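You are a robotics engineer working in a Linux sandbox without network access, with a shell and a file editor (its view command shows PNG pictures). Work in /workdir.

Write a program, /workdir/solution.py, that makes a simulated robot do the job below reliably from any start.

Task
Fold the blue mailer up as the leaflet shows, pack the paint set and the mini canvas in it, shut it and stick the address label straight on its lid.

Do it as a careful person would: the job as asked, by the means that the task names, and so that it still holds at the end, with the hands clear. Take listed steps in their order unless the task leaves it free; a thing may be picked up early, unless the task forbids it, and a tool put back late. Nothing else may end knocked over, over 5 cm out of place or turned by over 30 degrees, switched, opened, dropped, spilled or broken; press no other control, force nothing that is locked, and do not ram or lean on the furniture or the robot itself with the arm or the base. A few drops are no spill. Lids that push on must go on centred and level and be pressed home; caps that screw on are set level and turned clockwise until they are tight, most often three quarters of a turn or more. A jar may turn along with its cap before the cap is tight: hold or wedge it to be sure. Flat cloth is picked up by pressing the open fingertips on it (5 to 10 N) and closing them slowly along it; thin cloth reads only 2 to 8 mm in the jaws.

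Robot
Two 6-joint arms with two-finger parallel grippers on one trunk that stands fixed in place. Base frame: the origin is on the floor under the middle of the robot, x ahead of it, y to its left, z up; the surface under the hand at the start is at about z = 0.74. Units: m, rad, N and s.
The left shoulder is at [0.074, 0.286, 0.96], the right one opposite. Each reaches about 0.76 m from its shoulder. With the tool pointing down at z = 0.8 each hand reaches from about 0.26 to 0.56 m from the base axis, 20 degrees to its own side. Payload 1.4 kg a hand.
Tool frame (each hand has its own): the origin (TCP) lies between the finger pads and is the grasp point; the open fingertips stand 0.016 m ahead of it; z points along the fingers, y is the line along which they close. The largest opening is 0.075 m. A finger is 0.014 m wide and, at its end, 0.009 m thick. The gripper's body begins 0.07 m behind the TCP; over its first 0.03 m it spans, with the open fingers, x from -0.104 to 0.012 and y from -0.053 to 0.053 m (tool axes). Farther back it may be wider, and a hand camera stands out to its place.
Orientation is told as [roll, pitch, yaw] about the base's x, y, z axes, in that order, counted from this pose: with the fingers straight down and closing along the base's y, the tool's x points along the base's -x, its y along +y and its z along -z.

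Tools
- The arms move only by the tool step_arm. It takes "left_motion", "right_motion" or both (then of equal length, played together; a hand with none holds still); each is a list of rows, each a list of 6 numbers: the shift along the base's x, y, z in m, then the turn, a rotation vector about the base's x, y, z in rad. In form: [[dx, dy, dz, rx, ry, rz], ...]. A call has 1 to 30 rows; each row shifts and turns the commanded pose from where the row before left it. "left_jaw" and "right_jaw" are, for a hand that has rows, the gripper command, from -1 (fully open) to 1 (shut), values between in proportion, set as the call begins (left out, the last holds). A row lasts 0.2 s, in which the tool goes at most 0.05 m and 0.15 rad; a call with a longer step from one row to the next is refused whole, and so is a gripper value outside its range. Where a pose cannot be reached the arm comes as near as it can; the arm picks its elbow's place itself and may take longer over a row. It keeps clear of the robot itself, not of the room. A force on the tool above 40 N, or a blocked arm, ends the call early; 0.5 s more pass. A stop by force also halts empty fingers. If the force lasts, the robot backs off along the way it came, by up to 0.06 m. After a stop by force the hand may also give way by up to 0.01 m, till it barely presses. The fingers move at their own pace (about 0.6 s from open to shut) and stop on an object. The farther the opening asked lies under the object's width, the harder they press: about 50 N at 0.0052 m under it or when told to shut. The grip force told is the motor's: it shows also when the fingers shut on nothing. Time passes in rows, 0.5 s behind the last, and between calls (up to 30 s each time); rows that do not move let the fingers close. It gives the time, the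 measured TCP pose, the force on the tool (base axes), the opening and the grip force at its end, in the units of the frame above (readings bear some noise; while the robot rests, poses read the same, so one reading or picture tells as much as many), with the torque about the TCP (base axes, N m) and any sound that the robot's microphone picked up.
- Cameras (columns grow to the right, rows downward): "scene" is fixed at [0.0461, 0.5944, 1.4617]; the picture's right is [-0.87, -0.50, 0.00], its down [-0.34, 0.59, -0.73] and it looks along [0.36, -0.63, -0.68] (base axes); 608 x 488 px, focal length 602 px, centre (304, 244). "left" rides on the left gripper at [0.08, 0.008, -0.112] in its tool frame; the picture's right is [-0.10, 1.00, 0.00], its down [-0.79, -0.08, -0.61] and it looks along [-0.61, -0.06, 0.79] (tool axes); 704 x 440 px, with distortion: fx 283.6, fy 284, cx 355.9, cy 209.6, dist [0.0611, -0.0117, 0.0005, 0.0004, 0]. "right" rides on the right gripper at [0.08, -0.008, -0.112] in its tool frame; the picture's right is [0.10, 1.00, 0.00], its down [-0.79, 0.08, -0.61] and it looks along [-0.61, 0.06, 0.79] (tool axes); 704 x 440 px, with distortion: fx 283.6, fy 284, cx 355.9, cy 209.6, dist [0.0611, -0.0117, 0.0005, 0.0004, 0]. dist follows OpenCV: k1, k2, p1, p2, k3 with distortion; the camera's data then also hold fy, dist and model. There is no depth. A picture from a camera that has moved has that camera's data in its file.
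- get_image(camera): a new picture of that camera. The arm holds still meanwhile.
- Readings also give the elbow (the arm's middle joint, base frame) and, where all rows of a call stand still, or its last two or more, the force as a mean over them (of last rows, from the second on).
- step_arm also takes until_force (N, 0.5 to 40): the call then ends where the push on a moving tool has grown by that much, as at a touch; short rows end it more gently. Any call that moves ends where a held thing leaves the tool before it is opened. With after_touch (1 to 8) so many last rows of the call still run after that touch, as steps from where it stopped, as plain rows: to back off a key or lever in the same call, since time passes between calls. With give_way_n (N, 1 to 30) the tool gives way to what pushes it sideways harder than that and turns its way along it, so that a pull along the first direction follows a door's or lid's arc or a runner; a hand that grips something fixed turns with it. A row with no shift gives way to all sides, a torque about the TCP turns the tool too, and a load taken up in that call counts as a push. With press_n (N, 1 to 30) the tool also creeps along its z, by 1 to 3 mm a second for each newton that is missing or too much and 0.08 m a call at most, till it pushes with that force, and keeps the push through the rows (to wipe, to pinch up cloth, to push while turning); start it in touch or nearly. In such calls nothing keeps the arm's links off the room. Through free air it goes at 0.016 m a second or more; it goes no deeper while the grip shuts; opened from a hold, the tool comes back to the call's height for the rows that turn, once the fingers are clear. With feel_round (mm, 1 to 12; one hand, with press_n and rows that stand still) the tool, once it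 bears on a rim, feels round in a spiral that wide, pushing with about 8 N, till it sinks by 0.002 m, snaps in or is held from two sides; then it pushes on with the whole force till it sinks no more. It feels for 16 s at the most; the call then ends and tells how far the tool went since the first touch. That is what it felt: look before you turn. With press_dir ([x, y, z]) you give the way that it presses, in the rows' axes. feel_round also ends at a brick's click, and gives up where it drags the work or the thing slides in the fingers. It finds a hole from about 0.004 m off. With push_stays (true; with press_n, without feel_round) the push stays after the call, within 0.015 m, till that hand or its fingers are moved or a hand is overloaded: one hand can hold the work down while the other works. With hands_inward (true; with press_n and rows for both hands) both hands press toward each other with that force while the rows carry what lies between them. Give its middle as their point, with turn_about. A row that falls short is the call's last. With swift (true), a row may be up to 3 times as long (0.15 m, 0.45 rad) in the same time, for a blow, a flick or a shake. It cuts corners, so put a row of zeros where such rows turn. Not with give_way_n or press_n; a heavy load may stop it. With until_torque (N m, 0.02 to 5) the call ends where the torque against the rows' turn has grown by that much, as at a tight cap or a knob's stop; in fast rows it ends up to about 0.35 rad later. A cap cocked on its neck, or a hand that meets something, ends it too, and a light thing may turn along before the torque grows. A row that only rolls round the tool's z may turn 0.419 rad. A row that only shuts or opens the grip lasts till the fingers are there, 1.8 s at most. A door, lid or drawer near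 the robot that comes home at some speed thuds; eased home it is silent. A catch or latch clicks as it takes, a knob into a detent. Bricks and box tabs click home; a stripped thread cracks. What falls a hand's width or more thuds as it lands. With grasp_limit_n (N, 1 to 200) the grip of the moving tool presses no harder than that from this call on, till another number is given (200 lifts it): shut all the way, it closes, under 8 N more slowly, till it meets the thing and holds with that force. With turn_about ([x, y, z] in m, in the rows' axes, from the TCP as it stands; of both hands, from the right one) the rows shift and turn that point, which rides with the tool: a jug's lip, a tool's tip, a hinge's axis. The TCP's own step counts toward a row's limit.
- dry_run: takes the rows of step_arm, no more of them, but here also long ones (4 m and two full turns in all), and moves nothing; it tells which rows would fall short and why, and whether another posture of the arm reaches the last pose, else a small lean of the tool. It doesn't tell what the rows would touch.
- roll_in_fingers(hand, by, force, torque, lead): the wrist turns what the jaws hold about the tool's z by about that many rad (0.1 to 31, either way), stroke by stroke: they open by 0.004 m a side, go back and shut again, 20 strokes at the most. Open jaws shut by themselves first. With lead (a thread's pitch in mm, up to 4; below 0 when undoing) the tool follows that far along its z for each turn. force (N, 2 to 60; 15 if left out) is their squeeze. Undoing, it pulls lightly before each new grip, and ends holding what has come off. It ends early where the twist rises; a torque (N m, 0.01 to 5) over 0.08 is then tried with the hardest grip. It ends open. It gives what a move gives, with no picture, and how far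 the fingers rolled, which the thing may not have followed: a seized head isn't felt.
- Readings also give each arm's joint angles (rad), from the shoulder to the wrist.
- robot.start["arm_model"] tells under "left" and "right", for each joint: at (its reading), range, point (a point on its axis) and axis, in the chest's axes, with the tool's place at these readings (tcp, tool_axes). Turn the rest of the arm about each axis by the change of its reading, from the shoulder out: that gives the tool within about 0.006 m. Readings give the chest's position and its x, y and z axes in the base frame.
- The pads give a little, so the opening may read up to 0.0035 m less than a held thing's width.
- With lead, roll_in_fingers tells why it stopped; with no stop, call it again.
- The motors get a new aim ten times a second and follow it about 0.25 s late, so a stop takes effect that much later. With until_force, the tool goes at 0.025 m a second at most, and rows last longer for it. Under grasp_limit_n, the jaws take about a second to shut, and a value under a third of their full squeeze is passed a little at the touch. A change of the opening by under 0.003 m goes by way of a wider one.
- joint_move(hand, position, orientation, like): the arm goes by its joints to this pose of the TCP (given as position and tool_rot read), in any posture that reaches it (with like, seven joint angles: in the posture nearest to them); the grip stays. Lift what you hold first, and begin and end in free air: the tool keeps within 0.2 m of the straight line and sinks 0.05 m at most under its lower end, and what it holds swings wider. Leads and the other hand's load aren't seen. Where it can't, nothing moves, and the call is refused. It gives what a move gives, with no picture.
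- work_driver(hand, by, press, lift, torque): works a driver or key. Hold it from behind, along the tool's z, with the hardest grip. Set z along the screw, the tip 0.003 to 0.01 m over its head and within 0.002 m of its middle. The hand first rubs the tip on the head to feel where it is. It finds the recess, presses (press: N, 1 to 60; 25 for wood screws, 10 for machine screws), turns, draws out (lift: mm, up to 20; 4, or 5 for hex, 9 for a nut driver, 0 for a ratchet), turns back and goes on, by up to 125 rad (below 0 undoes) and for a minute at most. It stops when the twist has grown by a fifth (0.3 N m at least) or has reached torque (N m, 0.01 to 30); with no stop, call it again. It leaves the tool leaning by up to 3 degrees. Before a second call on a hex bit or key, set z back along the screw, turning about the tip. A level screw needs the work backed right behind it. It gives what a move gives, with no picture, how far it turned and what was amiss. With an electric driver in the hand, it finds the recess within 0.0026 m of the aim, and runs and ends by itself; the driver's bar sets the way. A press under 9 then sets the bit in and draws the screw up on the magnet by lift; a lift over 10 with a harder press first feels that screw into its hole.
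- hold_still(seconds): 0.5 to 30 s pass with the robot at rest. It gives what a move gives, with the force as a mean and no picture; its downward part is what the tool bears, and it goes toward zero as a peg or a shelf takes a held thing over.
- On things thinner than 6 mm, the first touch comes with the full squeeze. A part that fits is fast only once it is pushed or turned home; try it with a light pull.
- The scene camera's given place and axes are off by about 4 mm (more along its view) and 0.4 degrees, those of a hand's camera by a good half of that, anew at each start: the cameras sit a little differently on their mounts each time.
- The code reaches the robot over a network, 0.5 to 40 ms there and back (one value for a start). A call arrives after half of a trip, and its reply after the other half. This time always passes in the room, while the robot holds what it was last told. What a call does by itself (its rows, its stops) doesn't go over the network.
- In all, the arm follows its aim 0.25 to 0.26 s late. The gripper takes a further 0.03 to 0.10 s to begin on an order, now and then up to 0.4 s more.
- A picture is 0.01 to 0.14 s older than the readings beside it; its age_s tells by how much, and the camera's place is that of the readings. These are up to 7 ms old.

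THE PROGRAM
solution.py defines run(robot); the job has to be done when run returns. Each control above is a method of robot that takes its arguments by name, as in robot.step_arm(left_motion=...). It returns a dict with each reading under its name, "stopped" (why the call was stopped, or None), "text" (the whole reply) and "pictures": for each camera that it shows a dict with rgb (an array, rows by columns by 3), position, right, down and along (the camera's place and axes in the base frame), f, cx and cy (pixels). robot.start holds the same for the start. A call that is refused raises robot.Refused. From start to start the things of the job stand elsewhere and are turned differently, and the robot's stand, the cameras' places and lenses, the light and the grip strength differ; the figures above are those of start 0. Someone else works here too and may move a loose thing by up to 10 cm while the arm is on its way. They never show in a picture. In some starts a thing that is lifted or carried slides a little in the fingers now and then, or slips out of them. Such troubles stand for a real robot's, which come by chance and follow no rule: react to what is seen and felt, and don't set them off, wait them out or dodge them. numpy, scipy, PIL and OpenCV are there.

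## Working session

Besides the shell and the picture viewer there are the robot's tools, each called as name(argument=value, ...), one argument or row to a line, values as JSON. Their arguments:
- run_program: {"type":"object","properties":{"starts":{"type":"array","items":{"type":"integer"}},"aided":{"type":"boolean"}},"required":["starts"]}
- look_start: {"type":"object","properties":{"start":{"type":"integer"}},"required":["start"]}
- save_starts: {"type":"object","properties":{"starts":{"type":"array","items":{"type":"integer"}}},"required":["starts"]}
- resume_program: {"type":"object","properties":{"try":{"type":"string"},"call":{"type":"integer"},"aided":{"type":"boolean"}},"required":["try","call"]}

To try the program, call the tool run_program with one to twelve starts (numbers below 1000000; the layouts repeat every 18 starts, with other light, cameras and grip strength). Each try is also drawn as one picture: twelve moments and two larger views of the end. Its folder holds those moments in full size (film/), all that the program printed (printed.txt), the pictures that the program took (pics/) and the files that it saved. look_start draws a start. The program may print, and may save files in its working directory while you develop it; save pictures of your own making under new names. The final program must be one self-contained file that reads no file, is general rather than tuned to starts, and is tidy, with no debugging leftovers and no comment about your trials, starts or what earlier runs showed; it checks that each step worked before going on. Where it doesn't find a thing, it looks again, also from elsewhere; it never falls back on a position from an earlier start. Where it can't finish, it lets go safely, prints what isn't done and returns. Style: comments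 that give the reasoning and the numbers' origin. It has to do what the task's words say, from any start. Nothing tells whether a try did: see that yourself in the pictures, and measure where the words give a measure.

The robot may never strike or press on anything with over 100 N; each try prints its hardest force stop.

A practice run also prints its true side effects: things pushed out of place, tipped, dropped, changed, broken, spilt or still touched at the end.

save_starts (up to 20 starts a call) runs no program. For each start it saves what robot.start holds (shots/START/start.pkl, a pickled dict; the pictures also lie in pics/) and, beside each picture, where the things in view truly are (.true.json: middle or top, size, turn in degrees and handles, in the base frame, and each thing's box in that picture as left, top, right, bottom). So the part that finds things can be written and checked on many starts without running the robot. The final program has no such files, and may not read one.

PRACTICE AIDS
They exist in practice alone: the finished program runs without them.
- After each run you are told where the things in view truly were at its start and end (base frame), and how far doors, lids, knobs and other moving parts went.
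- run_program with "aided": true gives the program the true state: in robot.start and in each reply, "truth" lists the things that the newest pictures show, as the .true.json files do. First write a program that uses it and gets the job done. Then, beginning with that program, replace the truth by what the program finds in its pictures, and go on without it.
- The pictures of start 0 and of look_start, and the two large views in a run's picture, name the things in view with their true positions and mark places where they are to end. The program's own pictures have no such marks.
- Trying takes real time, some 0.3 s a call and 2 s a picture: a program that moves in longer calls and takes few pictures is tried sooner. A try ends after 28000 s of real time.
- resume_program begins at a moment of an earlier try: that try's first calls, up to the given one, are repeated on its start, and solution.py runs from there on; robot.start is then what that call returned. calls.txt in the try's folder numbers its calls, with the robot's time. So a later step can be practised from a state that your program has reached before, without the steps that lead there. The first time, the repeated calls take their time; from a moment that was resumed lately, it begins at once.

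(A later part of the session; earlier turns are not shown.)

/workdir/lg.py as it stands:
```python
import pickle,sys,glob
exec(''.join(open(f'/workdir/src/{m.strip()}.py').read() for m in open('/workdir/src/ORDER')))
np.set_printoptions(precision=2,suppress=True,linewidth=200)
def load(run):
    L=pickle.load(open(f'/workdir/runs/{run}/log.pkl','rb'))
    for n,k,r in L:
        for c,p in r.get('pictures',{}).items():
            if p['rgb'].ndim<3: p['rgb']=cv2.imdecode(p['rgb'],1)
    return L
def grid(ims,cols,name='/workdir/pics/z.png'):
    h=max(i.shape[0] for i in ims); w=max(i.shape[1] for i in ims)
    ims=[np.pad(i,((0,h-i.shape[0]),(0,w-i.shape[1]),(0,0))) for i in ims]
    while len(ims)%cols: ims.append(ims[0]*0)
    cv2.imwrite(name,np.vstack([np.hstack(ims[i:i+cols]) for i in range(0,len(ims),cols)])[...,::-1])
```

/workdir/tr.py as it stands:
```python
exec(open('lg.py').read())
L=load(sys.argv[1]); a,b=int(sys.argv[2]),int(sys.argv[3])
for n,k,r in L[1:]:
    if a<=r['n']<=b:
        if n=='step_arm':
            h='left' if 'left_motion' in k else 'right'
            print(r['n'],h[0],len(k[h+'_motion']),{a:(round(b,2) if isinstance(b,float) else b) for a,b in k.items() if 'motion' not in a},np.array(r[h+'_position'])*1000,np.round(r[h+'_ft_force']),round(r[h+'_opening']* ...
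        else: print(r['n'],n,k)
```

run_program(
  starts=[10,14,1,2,8,11,15,4,5],
  aided=true,
)

```text
start 10: the program ran to its end; ended at 243 s after 173 calls; force stops 1, the hardest at 42 N; side effects: post mailer right roll is still touched; post mailer left side is still touched; picture: runs/078_start10/film.png
truly, at the start (base frame, m): blue mailer middle [0.41, -0.138, 0.742], turned -11.0 degrees; paint set middle [0.496, -0.4, 0.749], turned 36.0 degrees; blue mailer inside top [0.411, -0.134, 0.743], turned -11.0 degrees; mini canvas middle [0.255, -0.41, 0.748], turned 147.0 degrees; address label middle [0.353, 0.245, 0.815], turned -90.0 degrees; blue mailer left back ear middle [0.32, -0.042, 0.742], turned to -0.0 degrees (shut 90.0, open 0.0); blue mailer left front ear middle [0.291, -0.193, 0.742], turned to -0.0 degrees (shut 90.0, open 0.0); blue mailer left lid wing middle [0.343, 0.033, 0.742], turned to -0.0 degrees (shut 90.0, open 0.0); blue mailer left wall top middle [0.262, -0.109, 0.742], turned to -0.0 degrees (shut 90.0, open 0.0); blue mailer left inner wall middle [0.23, -0.103, 0.742], turned to -0.0 degrees (shut 90.0, open 0.0); blue mailer left outer wall middle [0.294, -0.116, 0.742], turned to -0.0 degrees (shut 90.0, open 0.0); blue mailer front wall middle [0.395, -0.215, 0.742], turned to -0.0 degrees (shut 90.0, open 0.0); blue mailer back wall middle [0.425, -0.061, 0.742], turned to -0.0 degrees (shut 90.0, open 0.0); blue mailer lid middle [0.44, 0.014, 0.742], turned to -0.0 degrees (shut 90.0, open 0.0); blue mailer tuck flap middle [0.454, 0.086, 0.742], turned to 0.0 degrees (shut 90.0, open 0.0); blue mailer right front ear middle [0.499, -0.234, 0.742], turned to -0.0 degrees (shut 90.0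, open 0.0)
truly, at the end (base frame, m): blue mailer middle [0.357, -0.079, 0.742], turned -68.0 degrees; paint set middle [0.496, -0.4, 0.749], turned 36.0 degrees; blue mailer inside top [0.361, -0.077, 0.743], turned -68.0 degrees; mini canvas middle [0.255, -0.41, 0.748], turned 147.0 degrees; address label middle [0.353, 0.245, 0.815], turned -90.0 degrees; blue mailer left outer wall middle [0.314, 0.031, 0.742], turned to 0.0 degrees (shut 90.0, open 0.0); blue mailer right inner wall middle [0.394, -0.171, 0.804], turned to 65.9 degrees (shut 90.0, open 0.0); blue mailer right wall top middle [0.404, -0.196, 0.79], turned to 42.2 degrees (shut 90.0, open 0.0); blue mailer left wall top middle [0.302, 0.061, 0.742], turned to 0.9 degrees (shut 90.0, open 0.0); blue mailer right outer wall middle [0.397, -0.179, 0.764], turned to 49.8 degrees (shut 90.0, open 0.0); blue mailer left front ear middle [0.247, -0.009, 0.742], turned to 0.9 degrees (shut 90.0, open 0.0); blue mailer left inner wall middle [0.29, 0.091, 0.742], turned to 0.0 degrees (shut 90.0, open 0.0); blue mailer left back ear middle [0.39, 0.048, 0.742], turned to 1.0 degrees (shut 90.0, open 0.0); blue mailer right front ear middle [0.325, -0.206, 0.742], turned to 0.1 degrees (shut 90.0, open 0.0); blue mailer right back ear middle [0.468, -0.149, 0.742], turned to 0.1 degrees (shut 90.0, open 0.0); blue mailer front wall middle [0.285, -0.108, 0.742], turned to 0.3 degrees (shut 90.0, open 0.0)
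truly, parts that move: blue mailer left back ear turns from 90 (shut) to 0 (open) degrees: -0 at the start, -0 to 5.1 on the way, 1 at the end; blue mailer left front ear turns from 90 (shut) to 0 (open) degrees: -0 at the start, -0 to 5.2 on the way, 0.9 at the end; blue mailer left lid wing turns from 90 (shut) to 0 (open) degrees: -0 at the start, -0 to 1.4 on the way, 1.4 at the end; blue mailer left wall top turns from 90 (shut) to 0 (open) degrees: -0 at the start, -0 to 1 on the way, 0.9 at the end; blue mailer left inner wall turns from 90 (shut) to 0 (open) degrees: -0 at the start, -0 to -0 on the way, 0 at the end; blue mailer left outer wall turns from 90 (shut) to 0 (open) degrees: -0 at the start, -0.1 to 5.6 on the way, 0 at the end; blue mailer front wall turns from 90 (shut) to 0 (open) degrees: -0 at the start, -0 to 0.4 on the way, 0.3 at the end; blue mailer back wall turns from 90 (shut) to 0 (open) degrees: -0 at the start, -0.1 to 1 on the way, -0.1 at the end
EXC

start 14: the program ran to its end; ended at 128 s after 120 calls; force stops 0; side effects: none; picture: runs/078_start14/film.png
truly, at the start (base frame, m): blue mailer middle [0.22, -0.174, 0.741], turned -87.0 degrees; paint set middle [0.475, -0.437, 0.749], turned -171.0 degrees; blue mailer inside top [0.224, -0.174, 0.743], turned -87.0 degrees; mini canvas middle [0.24, -0.451, 0.748], turned 67.0 degrees; address label middle [0.404, 0.236, 0.815], turned -128.0 degrees; blue mailer left back ear middle [0.292, -0.065, 0.741], turned to 0.0 degrees (shut 90.0, open 0.0); blue mailer left outer wall middle [0.214, -0.057, 0.741], turned to -0.0 degrees (shut 90.0, open 0.0); blue mailer left wall top middle [0.213, -0.024, 0.741], turned to -0.0 degrees (shut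 90.0, open 0.0); blue mailer left inner wall middle [0.211, 0.008, 0.741], turned to -0.0 degrees (shut 90.0, open 0.0); blue mailer left lid wing middle [0.37, -0.069, 0.741], turned to 0.0 degrees (shut 90.0, open 0.0); blue mailer back wall middle [0.299, -0.171, 0.741], turned to -0.0 degrees (shut 90.0, open 0.0); blue mailer left front ear middle [0.138, -0.072, 0.741], turned to -0.0 degrees (shut 90.0, open 0.0); blue mailer lid middle [0.375, -0.167, 0.741], turned to -0.0 degrees (shut 90.0, open 0.0); blue mailer right back ear middle [0.302, -0.277, 0.741], turned to 0.0 degrees (shut 90.0, open 0.0); blue mailer right outer wall middle [0.226, -0.292, 0.741], turned to -0.0 degrees (shut 90.0, open 0.0); blue mailer right wall top middle [0.227, -0.325, 0.741], turned to -0.0 degrees (shut 90.0, open 0.0)
truly, at the end (base frame, m): blue mailer middle [0.242, -0.144, 0.742], turned -80.0 degrees; paint set middle [0.475, -0.437, 0.749], turned -171.0 degrees; blue mailer inside top [0.246, -0.143, 0.743], turned -80.0 degrees; mini canvas middle [0.24, -0.451, 0.748], turned 67.0 degrees; blue mailer lid middle [0.396, -0.117, 0.742], turned to 0.0 degrees (shut 90.0, open 0.0); blue mailer tuck flap middle [0.468, -0.104, 0.742], turned to 0.3 degrees (shut 90.0, open 0.0); blue mailer back wall middle [0.32, -0.13, 0.742], turned to -0.0 degrees (shut 90.0, open 0.0); blue mailer left lid wing middle [0.378, -0.02, 0.742], turned to 0.3 degrees (shut 90.0, open 0.0); blue mailer right lid wing middle [0.413, -0.214, 0.742], turned to 0.4 degrees (shut 90.0, open 0.0); blue mailer left back ear middle [0.3, -0.026, 0.742], turned to 0.4 degrees (shut 90.0, open 0.0); blue mailer right back ear middle [0.337, -0.235, 0.742], turned to 0.1 degrees (shut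 90.0, open 0.0); blue mailer left outer wall middle [0.222, -0.028, 0.742], turned to 0.0 degrees (shut 90.0, open 0.0); blue mailer right outer wall middle [0.263, -0.26, 0.742], turned to 0.1 degrees (shut 90.0, open 0.0); blue mailer left wall top middle [0.216, 0.005, 0.742], turned to -0.0 degrees (shut 90.0, open 0.0); blue mailer right wall top middle [0.269, -0.292, 0.742], turned to 0.0 degrees (shut 90.0, open 0.0); blue mailer front wall middle [0.165, -0.157, 0.742], turned to 0.0 degrees (shut 90.0, open 0.0)
truly, parts that move: blue mailer left back ear turns from 90 (shut) to 0 (open) degrees: 0 at the start, 0 to 0.4 on the way, 0.4 at the end; blue mailer left outer wall turns from 90 (shut) to 0 (open) degrees: -0 at the start, -0 to 0.1 on the way, 0 at the end; blue mailer left wall top turns from 90 (shut) to 0 (open) degrees: -0 at the start, -0 to -0 on the way, -0 at the end; blue mailer left inner wall turns from 90 (shut) to 0 (open) degrees: -0 at the start, -0 to -0 on the way, -0 at the end; blue mailer left lid wing turns from 90 (shut) to 0 (open) degrees: 0 at the start, 0 to 0.3 on the way, 0.3 at the end; blue mailer back wall turns from 90 (shut) to 0 (open) degrees: -0 at the start, -0.1 to -0 on the way, -0 at the end; blue mailer left front ear turns from 90 (shut) to 0 (open) degrees: -0 at the start, -0 to -0 on the way, -0 at the end; blue mailer lid turns from 90 (shut) to 0 (open) degrees: -0 at the start, -0 to 0.1 on the way, 0 at the end
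EXC

start 1: the program ran to its end; ended at 142 s after 118 calls; force stops 0; side effects: none; picture: runs/078_start1/film.png
truly, at the start (base frame, m): blue mailer middle [0.409, -0.075, 0.742], turned -122.0 degrees; paint set middle [0.563, -0.297, 0.751], turned 105.0 degrees; blue mailer inside top [0.412, -0.078, 0.743], turned -122.0 degrees; mini canvas middle [0.362, -0.344, 0.748], turned -175.0 degrees; address label middle [0.458, 0.213, 0.815], turned -119.0 degrees; blue mailer right inner wall middle [0.311, -0.23, 0.742], turned to -0.0 degrees (shut 90.0, open 0.0); blue mailer right wall top middle [0.328, -0.203, 0.742], turned to -0.0 degrees (shut 90.0, open 0.0); blue mailer right outer wall middle [0.346, -0.175, 0.741], turned to 0.0 degrees (shut 90.0, open 0.0); blue mailer right back ear middle [0.417, -0.206, 0.741], turned to 0.0 degrees (shut 90.0, open 0.0); blue mailer right front ear middle [0.287, -0.124, 0.741], turned to 0.0 degrees (shut 90.0, open 0.0); blue mailer front wall middle [0.343, -0.033, 0.741], turned to 0.0 degrees (shut 90.0, open 0.0); blue mailer left front ear middle [0.401, 0.056, 0.742], turned to -0.0 degrees (shut 90.0, open 0.0); blue mailer right lid wing middle [0.487, -0.242, 0.741], turned to 0.0 degrees (shut 90.0, open 0.0); blue mailer back wall middle [0.475, -0.118, 0.742], turned to 0.0 degrees (shut 90.0, open 0.0); blue mailer left outer wall middle [0.472, 0.024, 0.742], turned to -0.0 degrees (shut 90.0, open 0.0); blue mailer left wall top middle [0.49, 0.052, 0.742], turned to -0.0 degrees (shut 90.0, open 0.0)
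truly, at the end (base frame, m): blue mailer middle [0.386, -0.074, 0.742], turned -122.0 degrees; paint set middle [0.548, -0.294, 0.751], turned 118.0 degrees; blue mailer inside top [0.39, -0.076, 0.743], turned -122.0 degrees; mini canvas middle [0.362, -0.344, 0.748], turned -175.0 degrees; address label middle [0.458, 0.213, 0.815], turned -119.0 degrees; blue mailer front wall middle [0.32, -0.033, 0.742], turned to 0.3 degrees (shut 90.0, open 0.0); blue mailer back wall middle [0.453, -0.115, 0.742], turned to 0.0 degrees (shut 90.0, open 0.0); blue mailer left outer wall middle [0.448, 0.027, 0.742], turned to 0.0 degrees (shut 90.0, open 0.0); blue mailer right outer wall middle [0.324, -0.174, 0.742], turned to 0.1 degrees (shut 90.0, open 0.0); blue mailer left front ear middle [0.376, 0.057, 0.742], turned to 0.0 degrees (shut 90.0, open 0.0); blue mailer right front ear middle [0.265, -0.124, 0.742], turned to 0.0 degrees (shut 90.0, open 0.0); blue mailer left back ear middle [0.507, -0.023, 0.742], turned to 0.0 degrees (shut 90.0, open 0.0); blue mailer right back ear middle [0.396, -0.204, 0.742], turned to 0.0 degrees (shut 90.0, open 0.0); blue mailer left wall top middle [0.465, 0.055, 0.742], turned to 0.0 degrees (shut 90.0, open 0.0); blue mailer right wall top middle [0.307, -0.202, 0.742], turned to -0.0 degrees (shut 90.0, open 0.0); blue mailer lid middle [0.519, -0.155, 0.742], turned to -0.0 degrees (shut 90.0, open 0.0)
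truly, parts that move: blue mailer right inner wall turns from 90 (shut) to 0 (open) degrees: -0 at the start, -0 to -0 on the way, -0 at the end; blue mailer right wall top turns from 90 (shut) to 0 (open) degrees: -0 at the start, -0 to -0 on the way, -0 at the end; blue mailer right outer wall turns from 90 (shut) to 0 (open) degrees: 0 at the start, 0 to 0.3 on the way, 0.1 at the end; blue mailer right back ear turns from 90 (shut) to 0 (open) degrees: 0 at the start, 0 to 0 on the way, 0 at the end; blue mailer right front ear turns from 90 (shut) to 0 (open) degrees: 0 at the start, 0 to 0 on the way, 0 at the end; blue mailer front wall turns from 90 (shut) to 0 (open) degrees: 0 at the start, 0 to 0.3 on the way, 0.3 at the end; blue mailer left front ear turns from 90 (shut) to 0 (open) degrees: -0 at the start, -0 to -0 on the way, 0 at the end; blue mailer right lid wing turns from 90 (shut) to 0 (open) degrees: 0 at the start, 0 to 0 on the way, 0 at the end
EXC

start 2: the program ran to its end; ended at 479 s after 346 calls; force stops 5, the hardest at 47 N; side effects: none; picture: runs/078_start2/film.png
truly, at the start (base frame, m): blue mailer middle [0.362, -0.122, 0.742], turned -110.0 degrees; paint set middle [0.399, -0.403, 0.749], turned 56.0 degrees; blue mailer inside top [0.365, -0.123, 0.743], turned -110.0 degrees; mini canvas middle [0.26, -0.441, 0.748], turned -75.0 degrees; address label middle [0.471, 0.217, 0.815], turned -59.0 degrees; blue mailer right inner wall middle [0.298, -0.293, 0.742], turned to -0.0 degrees (shut 90.0, open 0.0); blue mailer left front ear middle [0.326, 0.004, 0.742], turned to -0.0 degrees (shut 90.0, open 0.0); blue mailer right wall top middle [0.309, -0.263, 0.742], turned to -0.0 degrees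 (shut 90.0, open 0.0); blue mailer front wall middle [0.288, -0.095, 0.742], turned to -0.0 degrees (shut 90.0, open 0.0); blue mailer right outer wall middle [0.32, -0.233, 0.742], turned to -0.0 degrees (shut 90.0, open 0.0); blue mailer right back ear middle [0.397, -0.248, 0.742], turned to -0.0 degrees (shut 90.0, open 0.0); blue mailer left outer wall middle [0.403, -0.011, 0.742], turned to -0.0 degrees (shut 90.0, open 0.0); blue mailer right front ear middle [0.252, -0.195, 0.742], turned to -0.0 degrees (shut 90.0, open 0.0); blue mailer left wall top middle [0.414, 0.019, 0.742], turned to -0.0 degrees (shut 90.0, open 0.0); blue mailer left inner wall middle [0.425, 0.049, 0.742], turned to -0.0 degrees (shut 90.0, open 0.0); easel cheek middle [0.331, -0.558, 0.827], turned -90.0 degrees
truly, at the end (base frame, m): blue mailer middle [0.399, -0.046, 0.742], turned 33.0 degrees; paint set middle [0.324, -0.456, 0.749], turned 180.0 degrees; blue mailer inside top [0.397, -0.043, 0.743], turned 33.0 degrees; mini canvas middle [0.465, -0.475, 0.748], turned 90.0 degrees; address label middle [0.471, 0.217, 0.815], turned -59.0 degrees; easel cheek middle [0.331, -0.558, 0.827], turned -90.0 degrees; easel cheek middle [0.331, -0.6, 0.827], turned -90.0 degrees; easel parts holder middle [0.33, -0.6, 0.749], turned -90.0 degrees; cross bar middle [0.33, -0.642, 0.764], turned 0.0 degrees; blue mailer left front ear middle [0.342, -0.153, 0.768], turned to 0.2 degrees (shut 90.0, open 0.0); blue mailer left inner wall middle [0.267, -0.132, 0.775], turned to 38.4 degrees (shut 90.0, open 0.0); easel foot middle [0.325, -0.785, 0.752], turned -90.0 degrees; blue mailer left wall top middle [0.273, -0.128, 0.745], turned to 41.2 degrees (shut 90.0, open 0.0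); blue mailer left outer wall middle [0.3, -0.11, 0.742], turned to 0.8 degrees (shut 90.0, open 0.0); blue mailer tuck flap middle [0.282, 0.134, 0.765], turned to 63.3 degrees (shut 90.0, open 0.0); label feeder middle [0.512, 0.242, 0.777], turned -59.0 degrees
truly, parts that move: blue mailer right inner wall turns from 90 (shut) to 0 (open) degrees: -0 at the start, -0.4 to 80.6 on the way, 40.8 at the end; blue mailer left front ear turns from 90 (shut) to 0 (open) degrees: -0 at the start, -0 to 0.2 on the way, 0.2 at the end; blue mailer right wall top turns from 90 (shut) to 0 (open) degrees: -0 at the start, -0.1 to 65.9 on the way, 28.5 at the end; blue mailer front wall turns from 90 (shut) to 0 (open) degrees: -0 at the start, -0 to 128.2 on the way, 70.2 at the end; blue mailer right outer wall turns from 90 (shut) to 0 (open) degrees: -0 at the start, -0.3 to 1 on the way, 0 at the end; blue mailer right back ear turns from 90 (shut) to 0 (open) degrees: -0 at the start, -0 to 0.4 on the way, 0.4 at the end; blue mailer left outer wall turns from 90 (shut) to 0 (open) degrees: -0 at the start, -0.2 to 1 on the way, 0.8 at the end; blue mailer right front ear turns from 90 (shut) to 0 (open) degrees: -0 at the start, -0 to 0.1 on the way, 0 at the end
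EXC

start 8: the program ran to its end; ended at 437 s after 324 calls; force stops 2, the hardest at 40 N; side effects: none; picture: runs/078_start8/film.png
truly, at the start (base frame, m): blue mailer middle [0.346, 0.087, 0.741], turned -81.0 degrees; paint set middle [0.423, -0.217, 0.749], turned -72.0 degrees; blue mailer inside top [0.35, 0.087, 0.743], turned -81.0 degrees; mini canvas middle [0.323, -0.234, 0.748], turned -78.0 degrees; address label middle [0.511, 0.295, 0.815], turned -74.0 degrees; blue mailer right inner wall middle [0.374, -0.094, 0.741], turned to -0.0 degrees (shut 90.0, open 0.0); blue mailer right wall top middle [0.369, -0.062, 0.741], turned to -0.0 degrees (shut 90.0, open 0.0); blue mailer right front ear middle [0.286, -0.03, 0.741], turned to -0.0 degrees (shut 90.0, open 0.0); blue mailer right outer wall middle [0.364, -0.03, 0.741], turned to -0.0 degrees (shut 90.0, open 0.0); blue mailer right back ear middle [0.438, -0.006, 0.741], turned to 0.0 degrees (shut 90.0, open 0.0); blue mailer front wall middle [0.268, 0.074, 0.741], turned to 0.0 degrees (shut 90.0, open 0.0); blue mailer back wall middle [0.423, 0.099, 0.741], turned to -0.0 degrees (shut 90.0, open 0.0); blue mailer right lid wing middle [0.515, 0.014, 0.741], turned to 0.0 degrees (shut 90.0, open 0.0); blue mailer left inner wall middle [0.317, 0.267, 0.741], turned to -0.0 degrees (shut 90.0, open 0.0); blue mailer lid middle [0.499, 0.111, 0.741], turned to -0.0 degrees (shut 90.0, open 0.0); easel cheek middle [0.381, -0.408, 0.827], turned -90.0 degrees
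truly, at the end (base frame, m): blue mailer middle [0.435, 0.08, 0.742], turned 146.0 degrees; paint set middle [0.546, -0.414, 0.749], turned 151.0 degrees; blue mailer inside top [0.433, 0.077, 0.743], turned 146.0 degrees; mini canvas middle [0.388, -0.316, 0.748], turned -149.0 degrees; address label middle [0.511, 0.295, 0.815], turned -74.0 degrees; easel cheek middle [0.381, -0.408, 0.827], turned -90.0 degrees; easel cheek middle [0.381, -0.45, 0.827], turned -90.0 degrees; easel parts holder middle [0.38, -0.45, 0.749], turned -90.0 degrees; cross bar middle [0.38, -0.492, 0.764], turned 0.0 degrees; blue mailer left lid wing middle [0.411, -0.09, 0.763], turned to 96.8 degrees (shut 90.0, open 0.0); blue mailer tuck flap middle [0.316, -0.098, 0.765], turned to 62.8 degrees (shut 90.0, open 0.0); blue mailer lid middle [0.349, -0.049, 0.742], turned to -0.2 degrees (shut 90.0, open 0.0); blue mailer left back ear middle [0.481, -0.043, 0.742], turned to 0.6 degrees (shut 90.0, open 0.0); blue mailer right inner wall middle [0.301, 0.169, 0.774], turned to 36.5 degrees (shut 90.0, open 0.0); easel foot middle [0.375, -0.635, 0.752], turned -90.0 degrees; blue mailer right front ear middle [0.382, 0.187, 0.77], turned to -29.7 degrees (shut 90.0, open 0.0)
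truly, parts that move: blue mailer right inner wall turns from 90 (shut) to 0 (open) degrees: -0 at the start, -0.3 to 75.3 on the way, 36.5 at the end; blue mailer right wall top turns from 90 (shut) to 0 (open) degrees: -0 at the start, -0 to 79.1 on the way, 36.8 at the end; blue mailer right front ear turns from 90 (shut) to 0 (open) degrees: -0 at the start, -50.8 to 0.6 on the way, -29.7 at the end; blue mailer right outer wall turns from 90 (shut) to 0 (open) degrees: -0 at the start, -0.2 to 1.2 on the way, 0.4 at the end; blue mailer right back ear turns from 90 (shut) to 0 (open) degrees: 0 at the start, 0 to 0.8 on the way, 0.8 at the end; blue mailer front wall turns from 90 (shut) to 0 (open) degrees: 0 at the start, 0 to 152.8 on the way, 90.8 at the end; blue mailer back wall turns from 90 (shut) to 0 (open) degrees: -0 at the start, -0.1 to 1.3 on the way, 0.1 at the end; blue mailer right lid wing turns from 90 (shut) to 0 (open) degrees: 0 at the start, 0 to 0.8 on the way, 0.7 at the end
EXC

start 11: the program ran to its end; ended at 607 s after 428 calls; force stops 3, the hardest at 40 N; side effects: post mailer flap is still touched; post mailer right inner is still touched; picture: runs/078_start11/film.png
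truly, at the start (base frame, m): blue mailer middle [0.225, -0.173, 0.741], turned -91.0 degrees; paint set middle [0.339, -0.382, 0.749], turned -135.0 degrees; blue mailer inside top [0.229, -0.174, 0.743], turned -91.0 degrees; mini canvas middle [0.452, -0.282, 0.75], turned 59.0 degrees; address label middle [0.352, 0.23, 0.815], turned -88.0 degrees; blue mailer right outer wall middle [0.224, -0.291, 0.741], turned to 0.0 degrees (shut 90.0, open 0.0); blue mailer right wall top middle [0.223, -0.324, 0.741], turned to -0.0 degrees (shut 90.0, open 0.0); blue mailer right back ear middle [0.301, -0.281, 0.741], turned to 0.0 degrees (shut 90.0, open 0.0); blue mailer right inner wall middle [0.223, -0.356, 0.741], turned to -0.0 degrees (shut 90.0, open 0.0); blue mailer left back ear middle [0.303, -0.068, 0.741], turned to 0.0 degrees (shut 90.0, open 0.0); blue mailer left wall top middle [0.227, -0.023, 0.741], turned to -0.0 degrees (shut 90.0, open 0.0); blue mailer left outer wall middle [0.226, -0.055, 0.741], turned to -0.0 degrees (shut 90.0, open 0.0); blue mailer left inner wall middle [0.227, 0.009, 0.741], turned to -0.0 degrees (shut 90.0, open 0.0); blue mailer right front ear middle [0.147, -0.279, 0.741], turned to 0.0 degrees (shut 90.0, open 0.0); blue mailer right lid wing middle [0.379, -0.274, 0.741], turned to 0.0 degrees (shut 90.0, open 0.0); blue mailer back wall middle [0.304, -0.174, 0.741], turned to -0.0 degrees (shut 90.0, open 0.0)
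truly, at the end (base frame, m): blue mailer middle [0.287, 0.066, 0.743], turned -156.0 degrees; paint set middle [0.362, -0.438, 0.749], turned -150.0 degrees; blue mailer inside top [0.288, 0.063, 0.744], turned -156.0 degrees; mini canvas middle [0.443, -0.476, 0.748], turned 0.0 degrees; address label middle [0.352, 0.23, 0.815], turned -88.0 degrees; blue mailer tuck flap middle [0.312, 0.011, 0.855], turned to 84.2 degrees (shut 90.0, open 0.0); blue mailer lid middle [0.302, 0.032, 0.804], turned to -108.1 degrees (shut 90.0, open 0.0); blue mailer right lid wing middle [0.225, 0.012, 0.821], turned to 87.7 degrees (shut 90.0, open 0.0); blue mailer back wall middle [0.297, 0.044, 0.758], turned to 147.4 degrees (shut 90.0, open 0.0); blue mailer left lid wing middle [0.368, 0.076, 0.82], turned to 88.0 degrees (shut 90.0, open 0.0); blue mailer right back ear middle [0.205, -0.005, 0.766], turned to -27.8 degrees (shut 90.0, open 0.0); blue mailer front wall middle [0.267, 0.111, 0.773], turned to 89.6 degrees (shut 90.0, open 0.0); blue mailer right inner wall middle [0.165, 0.011, 0.775], turned to 60.5 degrees (shut 90.0, open 0.0); blue mailer left back ear middle [0.394, 0.08, 0.765], turned to -27.6 degrees (shut 90.0, open 0.0); blue mailer right outer wall middle [0.179, 0.018, 0.744], turned to 2.8 degrees (shut 90.0, open 0.0); blue mailer right front ear middle [0.168, 0.078, 0.772], turned to -30.0 degrees (shut 90.0, open 0.0)
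truly, parts that move: blue mailer right outer wall turns from 90 (shut) to 0 (open) degrees: 0 at the start, -0.2 to 8.2 on the way, 2.8 at the end; blue mailer right wall top turns from 90 (shut) to 0 (open) degrees: -0 at the start, -0 to 78.8 on the way, 63.2 at the end; blue mailer right back ear turns from 90 (shut) to 0 (open) degrees: 0 at the start, -38 to 0.7 on the way, -27.8 at the end; blue mailer right inner wall turns from 90 (shut) to 0 (open) degrees: -0 at the start, -0.2 to 77.6 on the way, 60.5 at the end; blue mailer left back ear turns from 90 (shut) to 0 (open) degrees: 0 at the start, -38 to 1 on the way, -27.6 at the end; blue mailer left wall top turns from 90 (shut) to 0 (open) degrees: -0 at the start, -0 to 81.7 on the way, 38.5 at the end; blue mailer left outer wall turns from 90 (shut) to 0 (open) degrees: -0 at the start, -0.6 to 1 on the way, 0 at the end; blue mailer left inner wall turns from 90 (shut) to 0 (open) degrees: -0 at the start, -0.4 to 77.4 on the way, 37.3 at the end
EXC

start 15: the program ran to its end; ended at 442 s after 303 calls; force stops 0; side effects: none; picture: runs/078_start15/film.png
truly, at the start (base frame, m): blue mailer middle [0.393, 0.045, 0.742], turned 68.0 degrees; paint set middle [0.235, -0.211, 0.749], turned 154.0 degrees; blue mailer inside top [0.39, 0.047, 0.743], turned 68.0 degrees; mini canvas middle [0.36, -0.314, 0.748], turned -110.0 degrees; address label middle [0.283, 0.324, 0.815], turned -66.0 degrees; blue mailer left inner wall middle [0.326, -0.125, 0.742], turned to -0.0 degrees (shut 90.0, open 0.0); blue mailer left wall top middle [0.338, -0.095, 0.742], turned to -0.0 degrees (shut 90.0, open 0.0); blue mailer left outer wall middle [0.35, -0.064, 0.742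], turned to -0.0 degrees (shut 90.0, open 0.0); blue mailer back wall middle [0.32, 0.074, 0.742], turned to -0.0 degrees (shut 90.0, open 0.0); blue mailer lid middle [0.249, 0.103, 0.742], turned to -0.0 degrees (shut 90.0, open 0.0); blue mailer right back ear middle [0.361, 0.172, 0.742], turned to -0.0 degrees (shut 90.0, open 0.0); blue mailer right lid wing middle [0.285, 0.194, 0.742], turned to -0.0 degrees (shut 90.0, open 0.0); blue mailer left back ear middle [0.283, -0.025, 0.742], turned to -0.0 degrees (shut 90.0, open 0.0); blue mailer left front ear middle [0.426, -0.082, 0.742], turned to -0.0 degrees (shut 90.0, open 0.0); blue mailer tuck flap middle [0.181, 0.129, 0.742], turned to 0.0 degrees (shut 90.0, open 0.0); blue mailer right outer wall middle [0.437, 0.155, 0.742], turned to -0.0 degrees (shut 90.0, open 0.0)
truly, at the end (base frame, m): blue mailer middle [0.476, -0.029, 0.742], turned 79.0 degrees; paint set middle [0.444, -0.403, 0.749], turned -121.0 degrees; blue mailer inside top [0.473, -0.028, 0.743], turned 79.0 degrees; mini canvas middle [0.349, -0.383, 0.748], turned -30.0 degrees; address label middle [0.283, 0.324, 0.815], turned -66.0 degrees; easel cheek middle [0.281, -0.458, 0.827], turned -90.0 degrees; easel cheek middle [0.281, -0.5, 0.827], turned -90.0 degrees; easel parts holder middle [0.28, -0.5, 0.749], turned -90.0 degrees; cross bar middle [0.28, -0.542, 0.764], turned 0.0 degrees; blue mailer left inner wall middle [0.446, -0.192, 0.77], turned to 46.6 degrees (shut 90.0, open 0.0); label feeder middle [0.327, 0.343, 0.777], turned -66.0 degrees; blue mailer left wall top middle [0.449, -0.177, 0.743], turned to 18.6 degrees (shut 90.0, open 0.0); blue mailer left outer wall middle [0.455, -0.145, 0.742],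 turned to 0.4 degrees (shut 90.0, open 0.0); blue mailer left back ear middle [0.381, -0.119, 0.742], turned to 0.7 degrees (shut 90.0, open 0.0); blue mailer left front ear middle [0.511, -0.143, 0.769], turned to -11.5 degrees (shut 90.0, open 0.0); blue mailer left lid wing middle [0.306, -0.097, 0.742], turned to 0.7 degrees (shut 90.0, open 0.0)
truly, parts that move: blue mailer left inner wall turns from 90 (shut) to 0 (open) degrees: -0 at the start, -0.5 to 86.9 on the way, 46.6 at the end; blue mailer left wall top turns from 90 (shut) to 0 (open) degrees: -0 at the start, -0.1 to 44.8 on the way, 18.6 at the end; blue mailer left outer wall turns from 90 (shut) to 0 (open) degrees: -0 at the start, -0.2 to 1 on the way, 0.4 at the end; blue mailer back wall turns from 90 (shut) to 0 (open) degrees: -0 at the start, -0.4 to 1 on the way, -0.1 at the end; blue mailer lid turns from 90 (shut) to 0 (open) degrees: -0 at the start, -0.1 to 4.3 on the way, 0 at the end; blue mailer right back ear turns from 90 (shut) to 0 (open) degrees: -0 at the start, -0 to 0.4 on the way, 0.4 at the end; blue mailer right lid wing turns from 90 (shut) to 0 (open) degrees: -0 at the start, -0 to 163.1 on the way, 97.6 at the end; blue mailer left back ear turns from 90 (shut) to 0 (open) degrees: -0 at the start, -0 to 0.7 on the way, 0.7 at the end
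EXC

start 4: the program ran to its end; ended at 409 s after 303 calls; force stops 2, the hardest at 40 N; side effects: none; picture: runs/078_start4/film.png
truly, at the start (base frame, m): blue mailer middle [0.295, -0.082, 0.741], turned -79.0 degrees; paint set middle [0.488, -0.398, 0.749], turned -180.0 degrees; blue mailer inside top [0.298, -0.081, 0.743], turned -79.0 degrees; mini canvas middle [0.471, -0.295, 0.748], turned 128.0 degrees; address label middle [0.465, 0.283, 0.815], turned -108.0 degrees; blue mailer left outer wall middle [0.273, 0.034, 0.741], turned to -0.0 degrees (shut 90.0, open 0.0); blue mailer left wall top middle [0.267, 0.066, 0.741], turned to -0.0 degrees (shut 90.0, open 0.0); blue mailer left inner wall middle [0.261, 0.098, 0.741], turned to -0.0 degrees (shut 90.0, open 0.0); blue mailer left back ear middle [0.351, 0.037, 0.741], turned to 0.0 degrees (shut 90.0, open 0.0); blue mailer left front ear middle [0.199, 0.009, 0.741], turned to -0.0 degrees (shut 90.0, open 0.0); easel cheek middle [0.331, -0.508, 0.827], turned -90.0 degrees; easel cheek middle [0.331, -0.55, 0.827], turned -90.0 degrees; blue mailer back wall middle [0.372, -0.068, 0.741], turned to -0.0 degrees (shut 90.0, open 0.0); blue mailer front wall middle [0.218, -0.096, 0.741], turned to 0.0 degrees (shut 90.0, open 0.0); blue mailer left lid wing middle [0.429, 0.043, 0.741], turned to 0.0 degrees (shut 90.0, open 0.0); cross bar middle [0.33, -0.592, 0.764], turned 0.0 degrees
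truly, at the end (base frame, m): blue mailer middle [0.448, -0.091, 0.742], turned 29.0 degrees; paint set middle [0.489, -0.439, 0.749], turned -180.0 degrees; blue mailer inside top [0.446, -0.087, 0.743], turned 29.0 degrees; address label middle [0.465, 0.283, 0.815], turned -108.0 degrees; easel cheek middle [0.331, -0.508, 0.827], turned -90.0 degrees; easel cheek middle [0.331, -0.55, 0.827], turned -90.0 degrees; easel parts holder middle [0.33, -0.55, 0.749], turned -90.0 degrees; cross bar middle [0.33, -0.592, 0.764], turned 0.0 degrees; blue mailer left front ear middle [0.387, -0.193, 0.77], turned to -33.7 degrees (shut 90.0, open 0.0); leaflet middle [0.698, -0.665, 0.873], turned -90.0 degrees; blue mailer front wall middle [0.471, -0.132, 0.771], turned to 92.6 degrees (shut 90.0, open 0.0); blue mailer left inner wall middle [0.31, -0.168, 0.775], turned to 36.9 degrees (shut 90.0, open 0.0); blue mailer left wall top middle [0.317, -0.164, 0.744], turned to 41.1 degrees (shut 90.0, open 0.0); blue mailer left outer wall middle [0.345, -0.148, 0.742], turned to 0.5 degrees (shut 90.0, open 0.0); easel foot middle [0.325, -0.735, 0.752], turned -90.0 degrees; blue mailer right front ear middle [0.567, -0.093, 0.77], turned to -33.7 degrees (shut 90.0, open 0.0)
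truly, parts that move: blue mailer left outer wall turns from 90 (shut) to 0 (open) degrees: -0 at the start, -0.4 to 1 on the way, 0.5 at the end; blue mailer left wall top turns from 90 (shut) to 0 (open) degrees: -0 at the start, -0 to 83.6 on the way, 41.1 at the end; blue mailer left inner wall turns from 90 (shut) to 0 (open) degrees: -0 at the start, -0.3 to 73.8 on the way, 36.9 at the end; blue mailer left back ear turns from 90 (shut) to 0 (open) degrees: 0 at the start, 0 to 0.9 on the way, 0.8 at the end; blue mailer left front ear turns from 90 (shut) to 0 (open) degrees: -0 at the start, -62.3 to -0 on the way, -33.7 at the end; blue mailer back wall turns from 90 (shut) to 0 (open) degrees: -0 at the start, -0.2 to 1.2 on the way, -0 at the end; blue mailer front wall turns from 90 (shut) to 0 (open) degrees: 0 at the start, 0 to 156 on the way, 92.6 at the end; blue mailer left lid wing turns from 90 (shut) to 0 (open) degrees: 0 at the start, 0 to 1 on the way, 1 at the end
EXC

start 5: the program did not end by itself; ended at 70 s after 67 calls; force stops 0; side effects: none; picture: runs/078_start5/film.png
truly, at the start (base frame, m): blue mailer middle [0.421, 0.09, 0.741], turned -123.0 degrees; paint set middle [0.453, -0.285, 0.749], turned 134.0 degrees; blue mailer inside top [0.425, 0.088, 0.743], turned -123.0 degrees; mini canvas middle [0.441, -0.152, 0.748], turned 21.0 degrees; address label middle [0.399, 0.395, 0.815], turned -87.0 degrees; blue mailer right inner wall middle [0.322, -0.063, 0.741], turned to -0.0 degrees (shut 90.0, open 0.0); blue mailer right wall top middle [0.34, -0.036, 0.741], turned to -0.0 degrees (shut 90.0, open 0.0); blue mailer right outer wall middle [0.358, -0.009, 0.741], turned to -0.0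 degrees (shut 90.0, open 0.0); blue mailer right back ear middle [0.429, -0.041, 0.741], turned to 0.0 degrees (shut 90.0, open 0.0); blue mailer right front ear middle [0.299, 0.043, 0.741], turned to -0.0 degrees (shut 90.0, open 0.0); blue mailer right lid wing middle [0.499, -0.076, 0.741], turned to 0.0 degrees (shut 90.0, open 0.0); blue mailer front wall middle [0.356, 0.133, 0.741], turned to 0.0 degrees (shut 90.0, open 0.0); blue mailer left front ear middle [0.414, 0.221, 0.741], turned to -0.0 degrees (shut 90.0, open 0.0); blue mailer back wall middle [0.488, 0.048, 0.741], turned to -0.0 degrees (shut 90.0, open 0.0); blue mailer lid middle [0.552, 0.006, 0.741], turned to -0.0 degrees (shut 90.0, open 0.0); blue mailer left outer wall middle [0.485, 0.19, 0.741], turned to -0.0 degrees (shut 90.0, open 0.0)
truly, at the end (base frame, m): blue mailer middle [0.421, 0.09, 0.741], turned -123.0 degrees; paint set middle [0.453, -0.285, 0.749], turned 134.0 degrees; blue mailer inside top [0.425, 0.088, 0.743], turned -123.0 degrees; mini canvas middle [0.441, -0.152, 0.748], turned 21.0 degrees; address label middle [0.399, 0.395, 0.815], turned -87.0 degrees; easel cheek middle [0.431, -0.408, 0.827], turned -90.0 degrees; easel cheek middle [0.431, -0.45, 0.827], turned -90.0 degrees; label feeder middle [0.447, 0.397, 0.777], turned -87.0 degrees; cross bar middle [0.43, -0.492, 0.764], turned 0.0 degrees; easel parts holder middle [0.43, -0.45, 0.749], turned -90.0 degrees; blue mailer left front ear middle [0.414, 0.221, 0.741], turned to -0.0 degrees (shut 90.0, open 0.0); easel foot middle [0.425, -0.635, 0.752], turned -90.0 degrees; blue mailer front wall middle [0.356, 0.133, 0.741], turned to 0.0 degrees (shut 90.0, open 0.0); blue mailer left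 inner wall middle [0.521, 0.244, 0.741], turned to -0.0 degrees (shut 90.0, open 0.0); blue mailer left wall top middle [0.503, 0.217, 0.741], turned to -0.0 degrees (shut 90.0, open 0.0); blue mailer left outer wall middle [0.485, 0.19, 0.741], turned to -0.0 degrees (shut 90.0, open 0.0)
truly, parts that move: blue mailer right inner wall turns from 90 (shut) to 0 (open) degrees: -0 at the start, -0 to -0 on the way, -0 at the end; blue mailer right wall top turns from 90 (shut) to 0 (open) degrees: -0 at the start, -0 to -0 on the way, -0 at the end; blue mailer right outer wall turns from 90 (shut) to 0 (open) degrees: -0 at the start, -0 to -0 on the way, -0 at the end; blue mailer right back ear turns from 90 (shut) to 0 (open) degrees: 0 at the start, 0 to 0 on the way, 0 at the end; blue mailer right front ear turns from 90 (shut) to 0 (open) degrees: -0 at the start, -0 to -0 on the way, -0 at the end; blue mailer right lid wing turns from 90 (shut) to 0 (open) degrees: 0 at the start, 0 to 0 on the way, 0 at the end; blue mailer front wall turns from 90 (shut) to 0 (open) degrees: 0 at the start, 0 to 0 on the way, 0 at the end; blue mailer left front ear turns from 90 (shut) to 0 (open) degrees: -0 at the start, -0 to -0 on the way, -0 at the end
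```

```bash
cd /workdir; ./o > /tmp/o.txt; wc /tmp/o.txt; grep -E '^## |^ (245|18|clamp|down|16|30|press) |^(left|right) |Trouble|Error' /tmp/o.txt | sed 's/\[0\.[0-9]*, -*0\.[0-9]*\] -*[0-9]*\.0//' | cut -c1-150
```

```text
  420  3160 18829 /tmp/o.txt
## runs/078_start1
 raise Trouble("the mailer can't be brought into place to " + steps[0].name)
<run_path>.Trouble: the mailer can't be brought into place to crease the top flap
## runs/078_start10
right (-26, -1, 15)
 245 [ 76.8 -24.7 25.6] [ 0. 1. -0.] 26.7 1 riw=78 row=85 rwt=80  
 18 [ 80.7 -24.2 15.8] [-1. -1. 9.] 17.5 4 riw=91 row=88  
 clamp [ 84.4 -24.5 13.8] [0. 2. 3.] 8.2 39 riw=111 rwt=71  
 down [ 84.6 -30.7 7.3] [ 0. 2. 30.] 8.1 39  
 16 [ 85.1 -24.4 13.6] [0. 0. 0.] 16.2 2 riw=109 row=85 rwt=68  
 30 [ 85.1 -24.4 13.6] [0. 0. 0.] 30.4 0 riw=103 row=78 rwt=66  
right (-26, -1, 15)
 raise Trouble(stop)
<run_path>.Trouble: stopped in row 3 (right hand): the force on the tool passed its limit at 42 N (the readings are from after the stop); the commande
## runs/078_start11
 raise Trouble("there is no room to " + steps[0].name)
<run_path>.Trouble: there is no room to turn a front ear in
## runs/078_start14
 raise Trouble("the mailer can't be brought into place to " + steps[0].name)
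<run_path>.Trouble: the mailer can't be brought into place to crease the top flap
## runs/078_start15
 raise Trouble("there is no room to " + steps[0].name)
<run_path>.Trouble: there is no room to crease the wing flap
## runs/078_start2
 raise Trouble("there is no room to " + steps[0].name)
<run_path>.Trouble: there is no room to crease the wing flap
## runs/078_start4
 raise Trouble("there is no room to " + steps[0].name)
<run_path>.Trouble: there is no room to crease the wing flap
## runs/078_start5
## runs/078_start8
 raise Trouble("there is no room to " + steps[0].name)
<run_path>.Trouble: there is no room to crease the wing flap
```

```bash
cd /workdir; f(){ awk -v r="runs/078_start$1" '/^## /{p=($2==r)} p' /tmp/o.txt | grep -vE '^ (File|step|whole|b\.do|try|raise)|Traceback' | sed 's/ \[0\.[0-9]*, -*0\.[0-9]*\] -*[0-9]*\.0//; s/the force on the tool passed its limit//' | cut -c1-130; }; f 11 | tail -32; f 1 | tail -12; for s in 2 8 4 15; do echo S$s; f $s | grep -E -A1 '^ held' | grep -v '^--'; done; tail -3 runs/078_start5/printed.txt
```

```text
station [ 0.43 -0.13] 112 [ 22.37 -1000. ] 28.732
 look rlw=82 
-- crease the front flap right (-30, -1) None
 held -58.501 [-27.6 8.3 6. ] [-1. -1. 17.] 17.9 1 fw=156 lfe=-61 rfe=-61 
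 stop 2 stopped in row 1 (right hand):  at 40
 look fw=92 lfe=-29 rfe=-29 
station [ 0.45 -0.15] 126 [23.36] 28.146
 look rlw=88 rwt=37 
-- crease the wing flap right (163.7, -1) None
 look llw=24 lwt=38 
 look llw=36 
 look llw=64 
 held -48.044 [-34.4 165.1 7. ] [-1. -1. 20.] 18.0 0 llw=160 
 look llw=96 
== mark b 377
 t 509 cpu 27
station [ 0.39 -0.07] 171 [11.21] 34.342
 look llw=88 
station [ 0.41 -0.09] 156 [10.88] 27.732
 look 
-- fold the back wall right (25, 1, 0) (('floor', 25, -18), (-21.801, 10.770), 0)
 lift [ 27.5 89.7 160.3] [3. 7. 5.] 1.8 58 bw=69 l=10 tf=4 
 regrip [ 28.1 130. 108.7] [1. 2. 3.] 2.6 10 bw=50 l=6 tf=1 
 free 132.579 137.81 140.525 [25.9 67.3 81. ] [ 2. -4. 14.] 2.8 58 bw=140 l=-102 rbe=-11 tf=4 
!! right hand out of reach, approached as far as the arm can: row 2 (row 2: the arm would meet the other arm; short by 0.006 m and
 look bw=90 lbe=-16 l=-53 rbe=-16 tf=34 
== mark c 419
 t 591 cpu 44
station [ 0.3 -0.05] 90 [21.9 21.9 24.27 25.16] 47.779
settle [ 5.56 -28.45 -20.03]
 look bw=147 fw=90 lbe=-28 l=-108 rbe=-28 riw=60 row=3 tf=84 1 
<run_path>.Trouble: there is no room to turn a front ear in
 look 
station [ 0.34 -0.07] -107 [28.] 50.669
 look 
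station [ 0.37 -0.07] -107 [24.3] 45.92
 look 
station [ 0.37 -0.07] -92 [22.5] 47.92
 look 
station [ 0.34 -0.07] -107 [28.] 47.92
 look 
station [ 0.36 -0.07] -100 [24.3] 52.787
 look 
<run_path>.Trouble: the mailer can't be brought into place to crease the top flap
S2
 held -47.403 [ 33.7 165.9 4.9] [ 1. -1. 22.] 16.8 0 rlw=163 
 look rlw=97 
S8
 held -47.964 [-35.8 168.2 3.4] [-1. -3. 22.] 17.4 0 llw=162 
 look llw=97 
 held -45.733 [35.2 -7.5 5.3] [-4. -2. 24.] 12.9 4 fw=153 lfe=-51 rfe=-51 
 stop 2 stopped in row 2 (left hand):  at 40 
S4
 held -45.356 [-36.4 -9.4 4.8] [ 5. -1. 27.] 11.4 4 fw=156 lfe=-62 rfe=-62 
 look fw=93 lfe=-34 rfe=-34 
 held -48.689 [ 34.7 166.9 4.1] [ 0. -1. 26.] 17.9 0 rlw=161 
 look rlw=96 
S15
 held -46.489 [-23.6 1.8 5.4] [-0. -2. 16.] 13.7 7 fw=149 lfe=-29 rfe=-29 
 look fw=89 lfe=-12 rfe=-12 
 held -48.285 [ 31.1 168.6 2.9] [-1. -0. 26.] 17.9 0 rlw=163 
 look rlw=98 
```

```bash
cd /workdir; python3 tr.py 078_start11 410 428 | cut -c1-200; ls runs/078_start11/pics | tail -4; free -m | head -2
```

```text
410 l 6 {} [373.7 -52.1 859.2] [ 2. -1. -3.] 0.1 
411 r 5 {} [ 371.1 -104.   843.3] [-1. -8. 24.] 2.3 
412 r 3 {} [374.4 -97.1 841.8] [ -9. -14.  30.] 2.4 
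414 r 1 {} [374.6 -96.7 841.2] [ -5. -10.  29.] 2.4 
415 r 3 {'right_jaw': 0.2} [ 367.9 -114.5  822.3] [ 1. -1.  4.] 33.9 
416 r 4 {} [ 351.8 -150.3  889.2] [ 0.  0. -3.] 29.8 
417 l 1 {} [373.5 -49.4 860.3] [-1.  2. -2.] 0.1 
418 l 4 {} [364.1 -39.3 936.7] [ 5. -4. -0.] 0.1 
419 get_image {'camera': 'right'}
420 l 12 {} [254.3 425.1 984.1] [2. 1. 2.] 0.1 
421 r 12 {'right_jaw': -0.12} [284.6 -17.5 830.2] [ 7. -4.  5.] 43.6 
422 joint_move {'hand': 'right', 'position': [0.2846, -0.0175, 0.8302], 'orientation': [-0.2509999999999999, -0.06499999999999995, 1.063], 'like': [1.018, 0.56, 0.0, 1.728, 0.777, 1.819, -0.045]}
423 r 3 {} [294.5   1.4 855.4] [-0. -5.  5.] 44.1 
424 r 3 {} [295.1 -12.9 804.8] [ 3. -8.  9.] 43.2 
425 r 3 {'right_jaw': 1.0, 'grasp_limit_n': 30} [295.1 -12.7 804.1] [ 4. -8.  8.] 42.0 
426 r 3 {'right_jaw': -0.12} [293.3  -9.8 803.5] [  0. -11.   7.] 49.0 
427 r 2 {} [291.4   1.6 853.1] [ 3. -4.  3.] 43.9 
428 get_image {'camera': 'right'}
466_right.json
466_right.png
476_right.json
476_right.png
               total        used        free      shared  buff/cache   available
Mem:            3987         403        3483          13         323        3583
```

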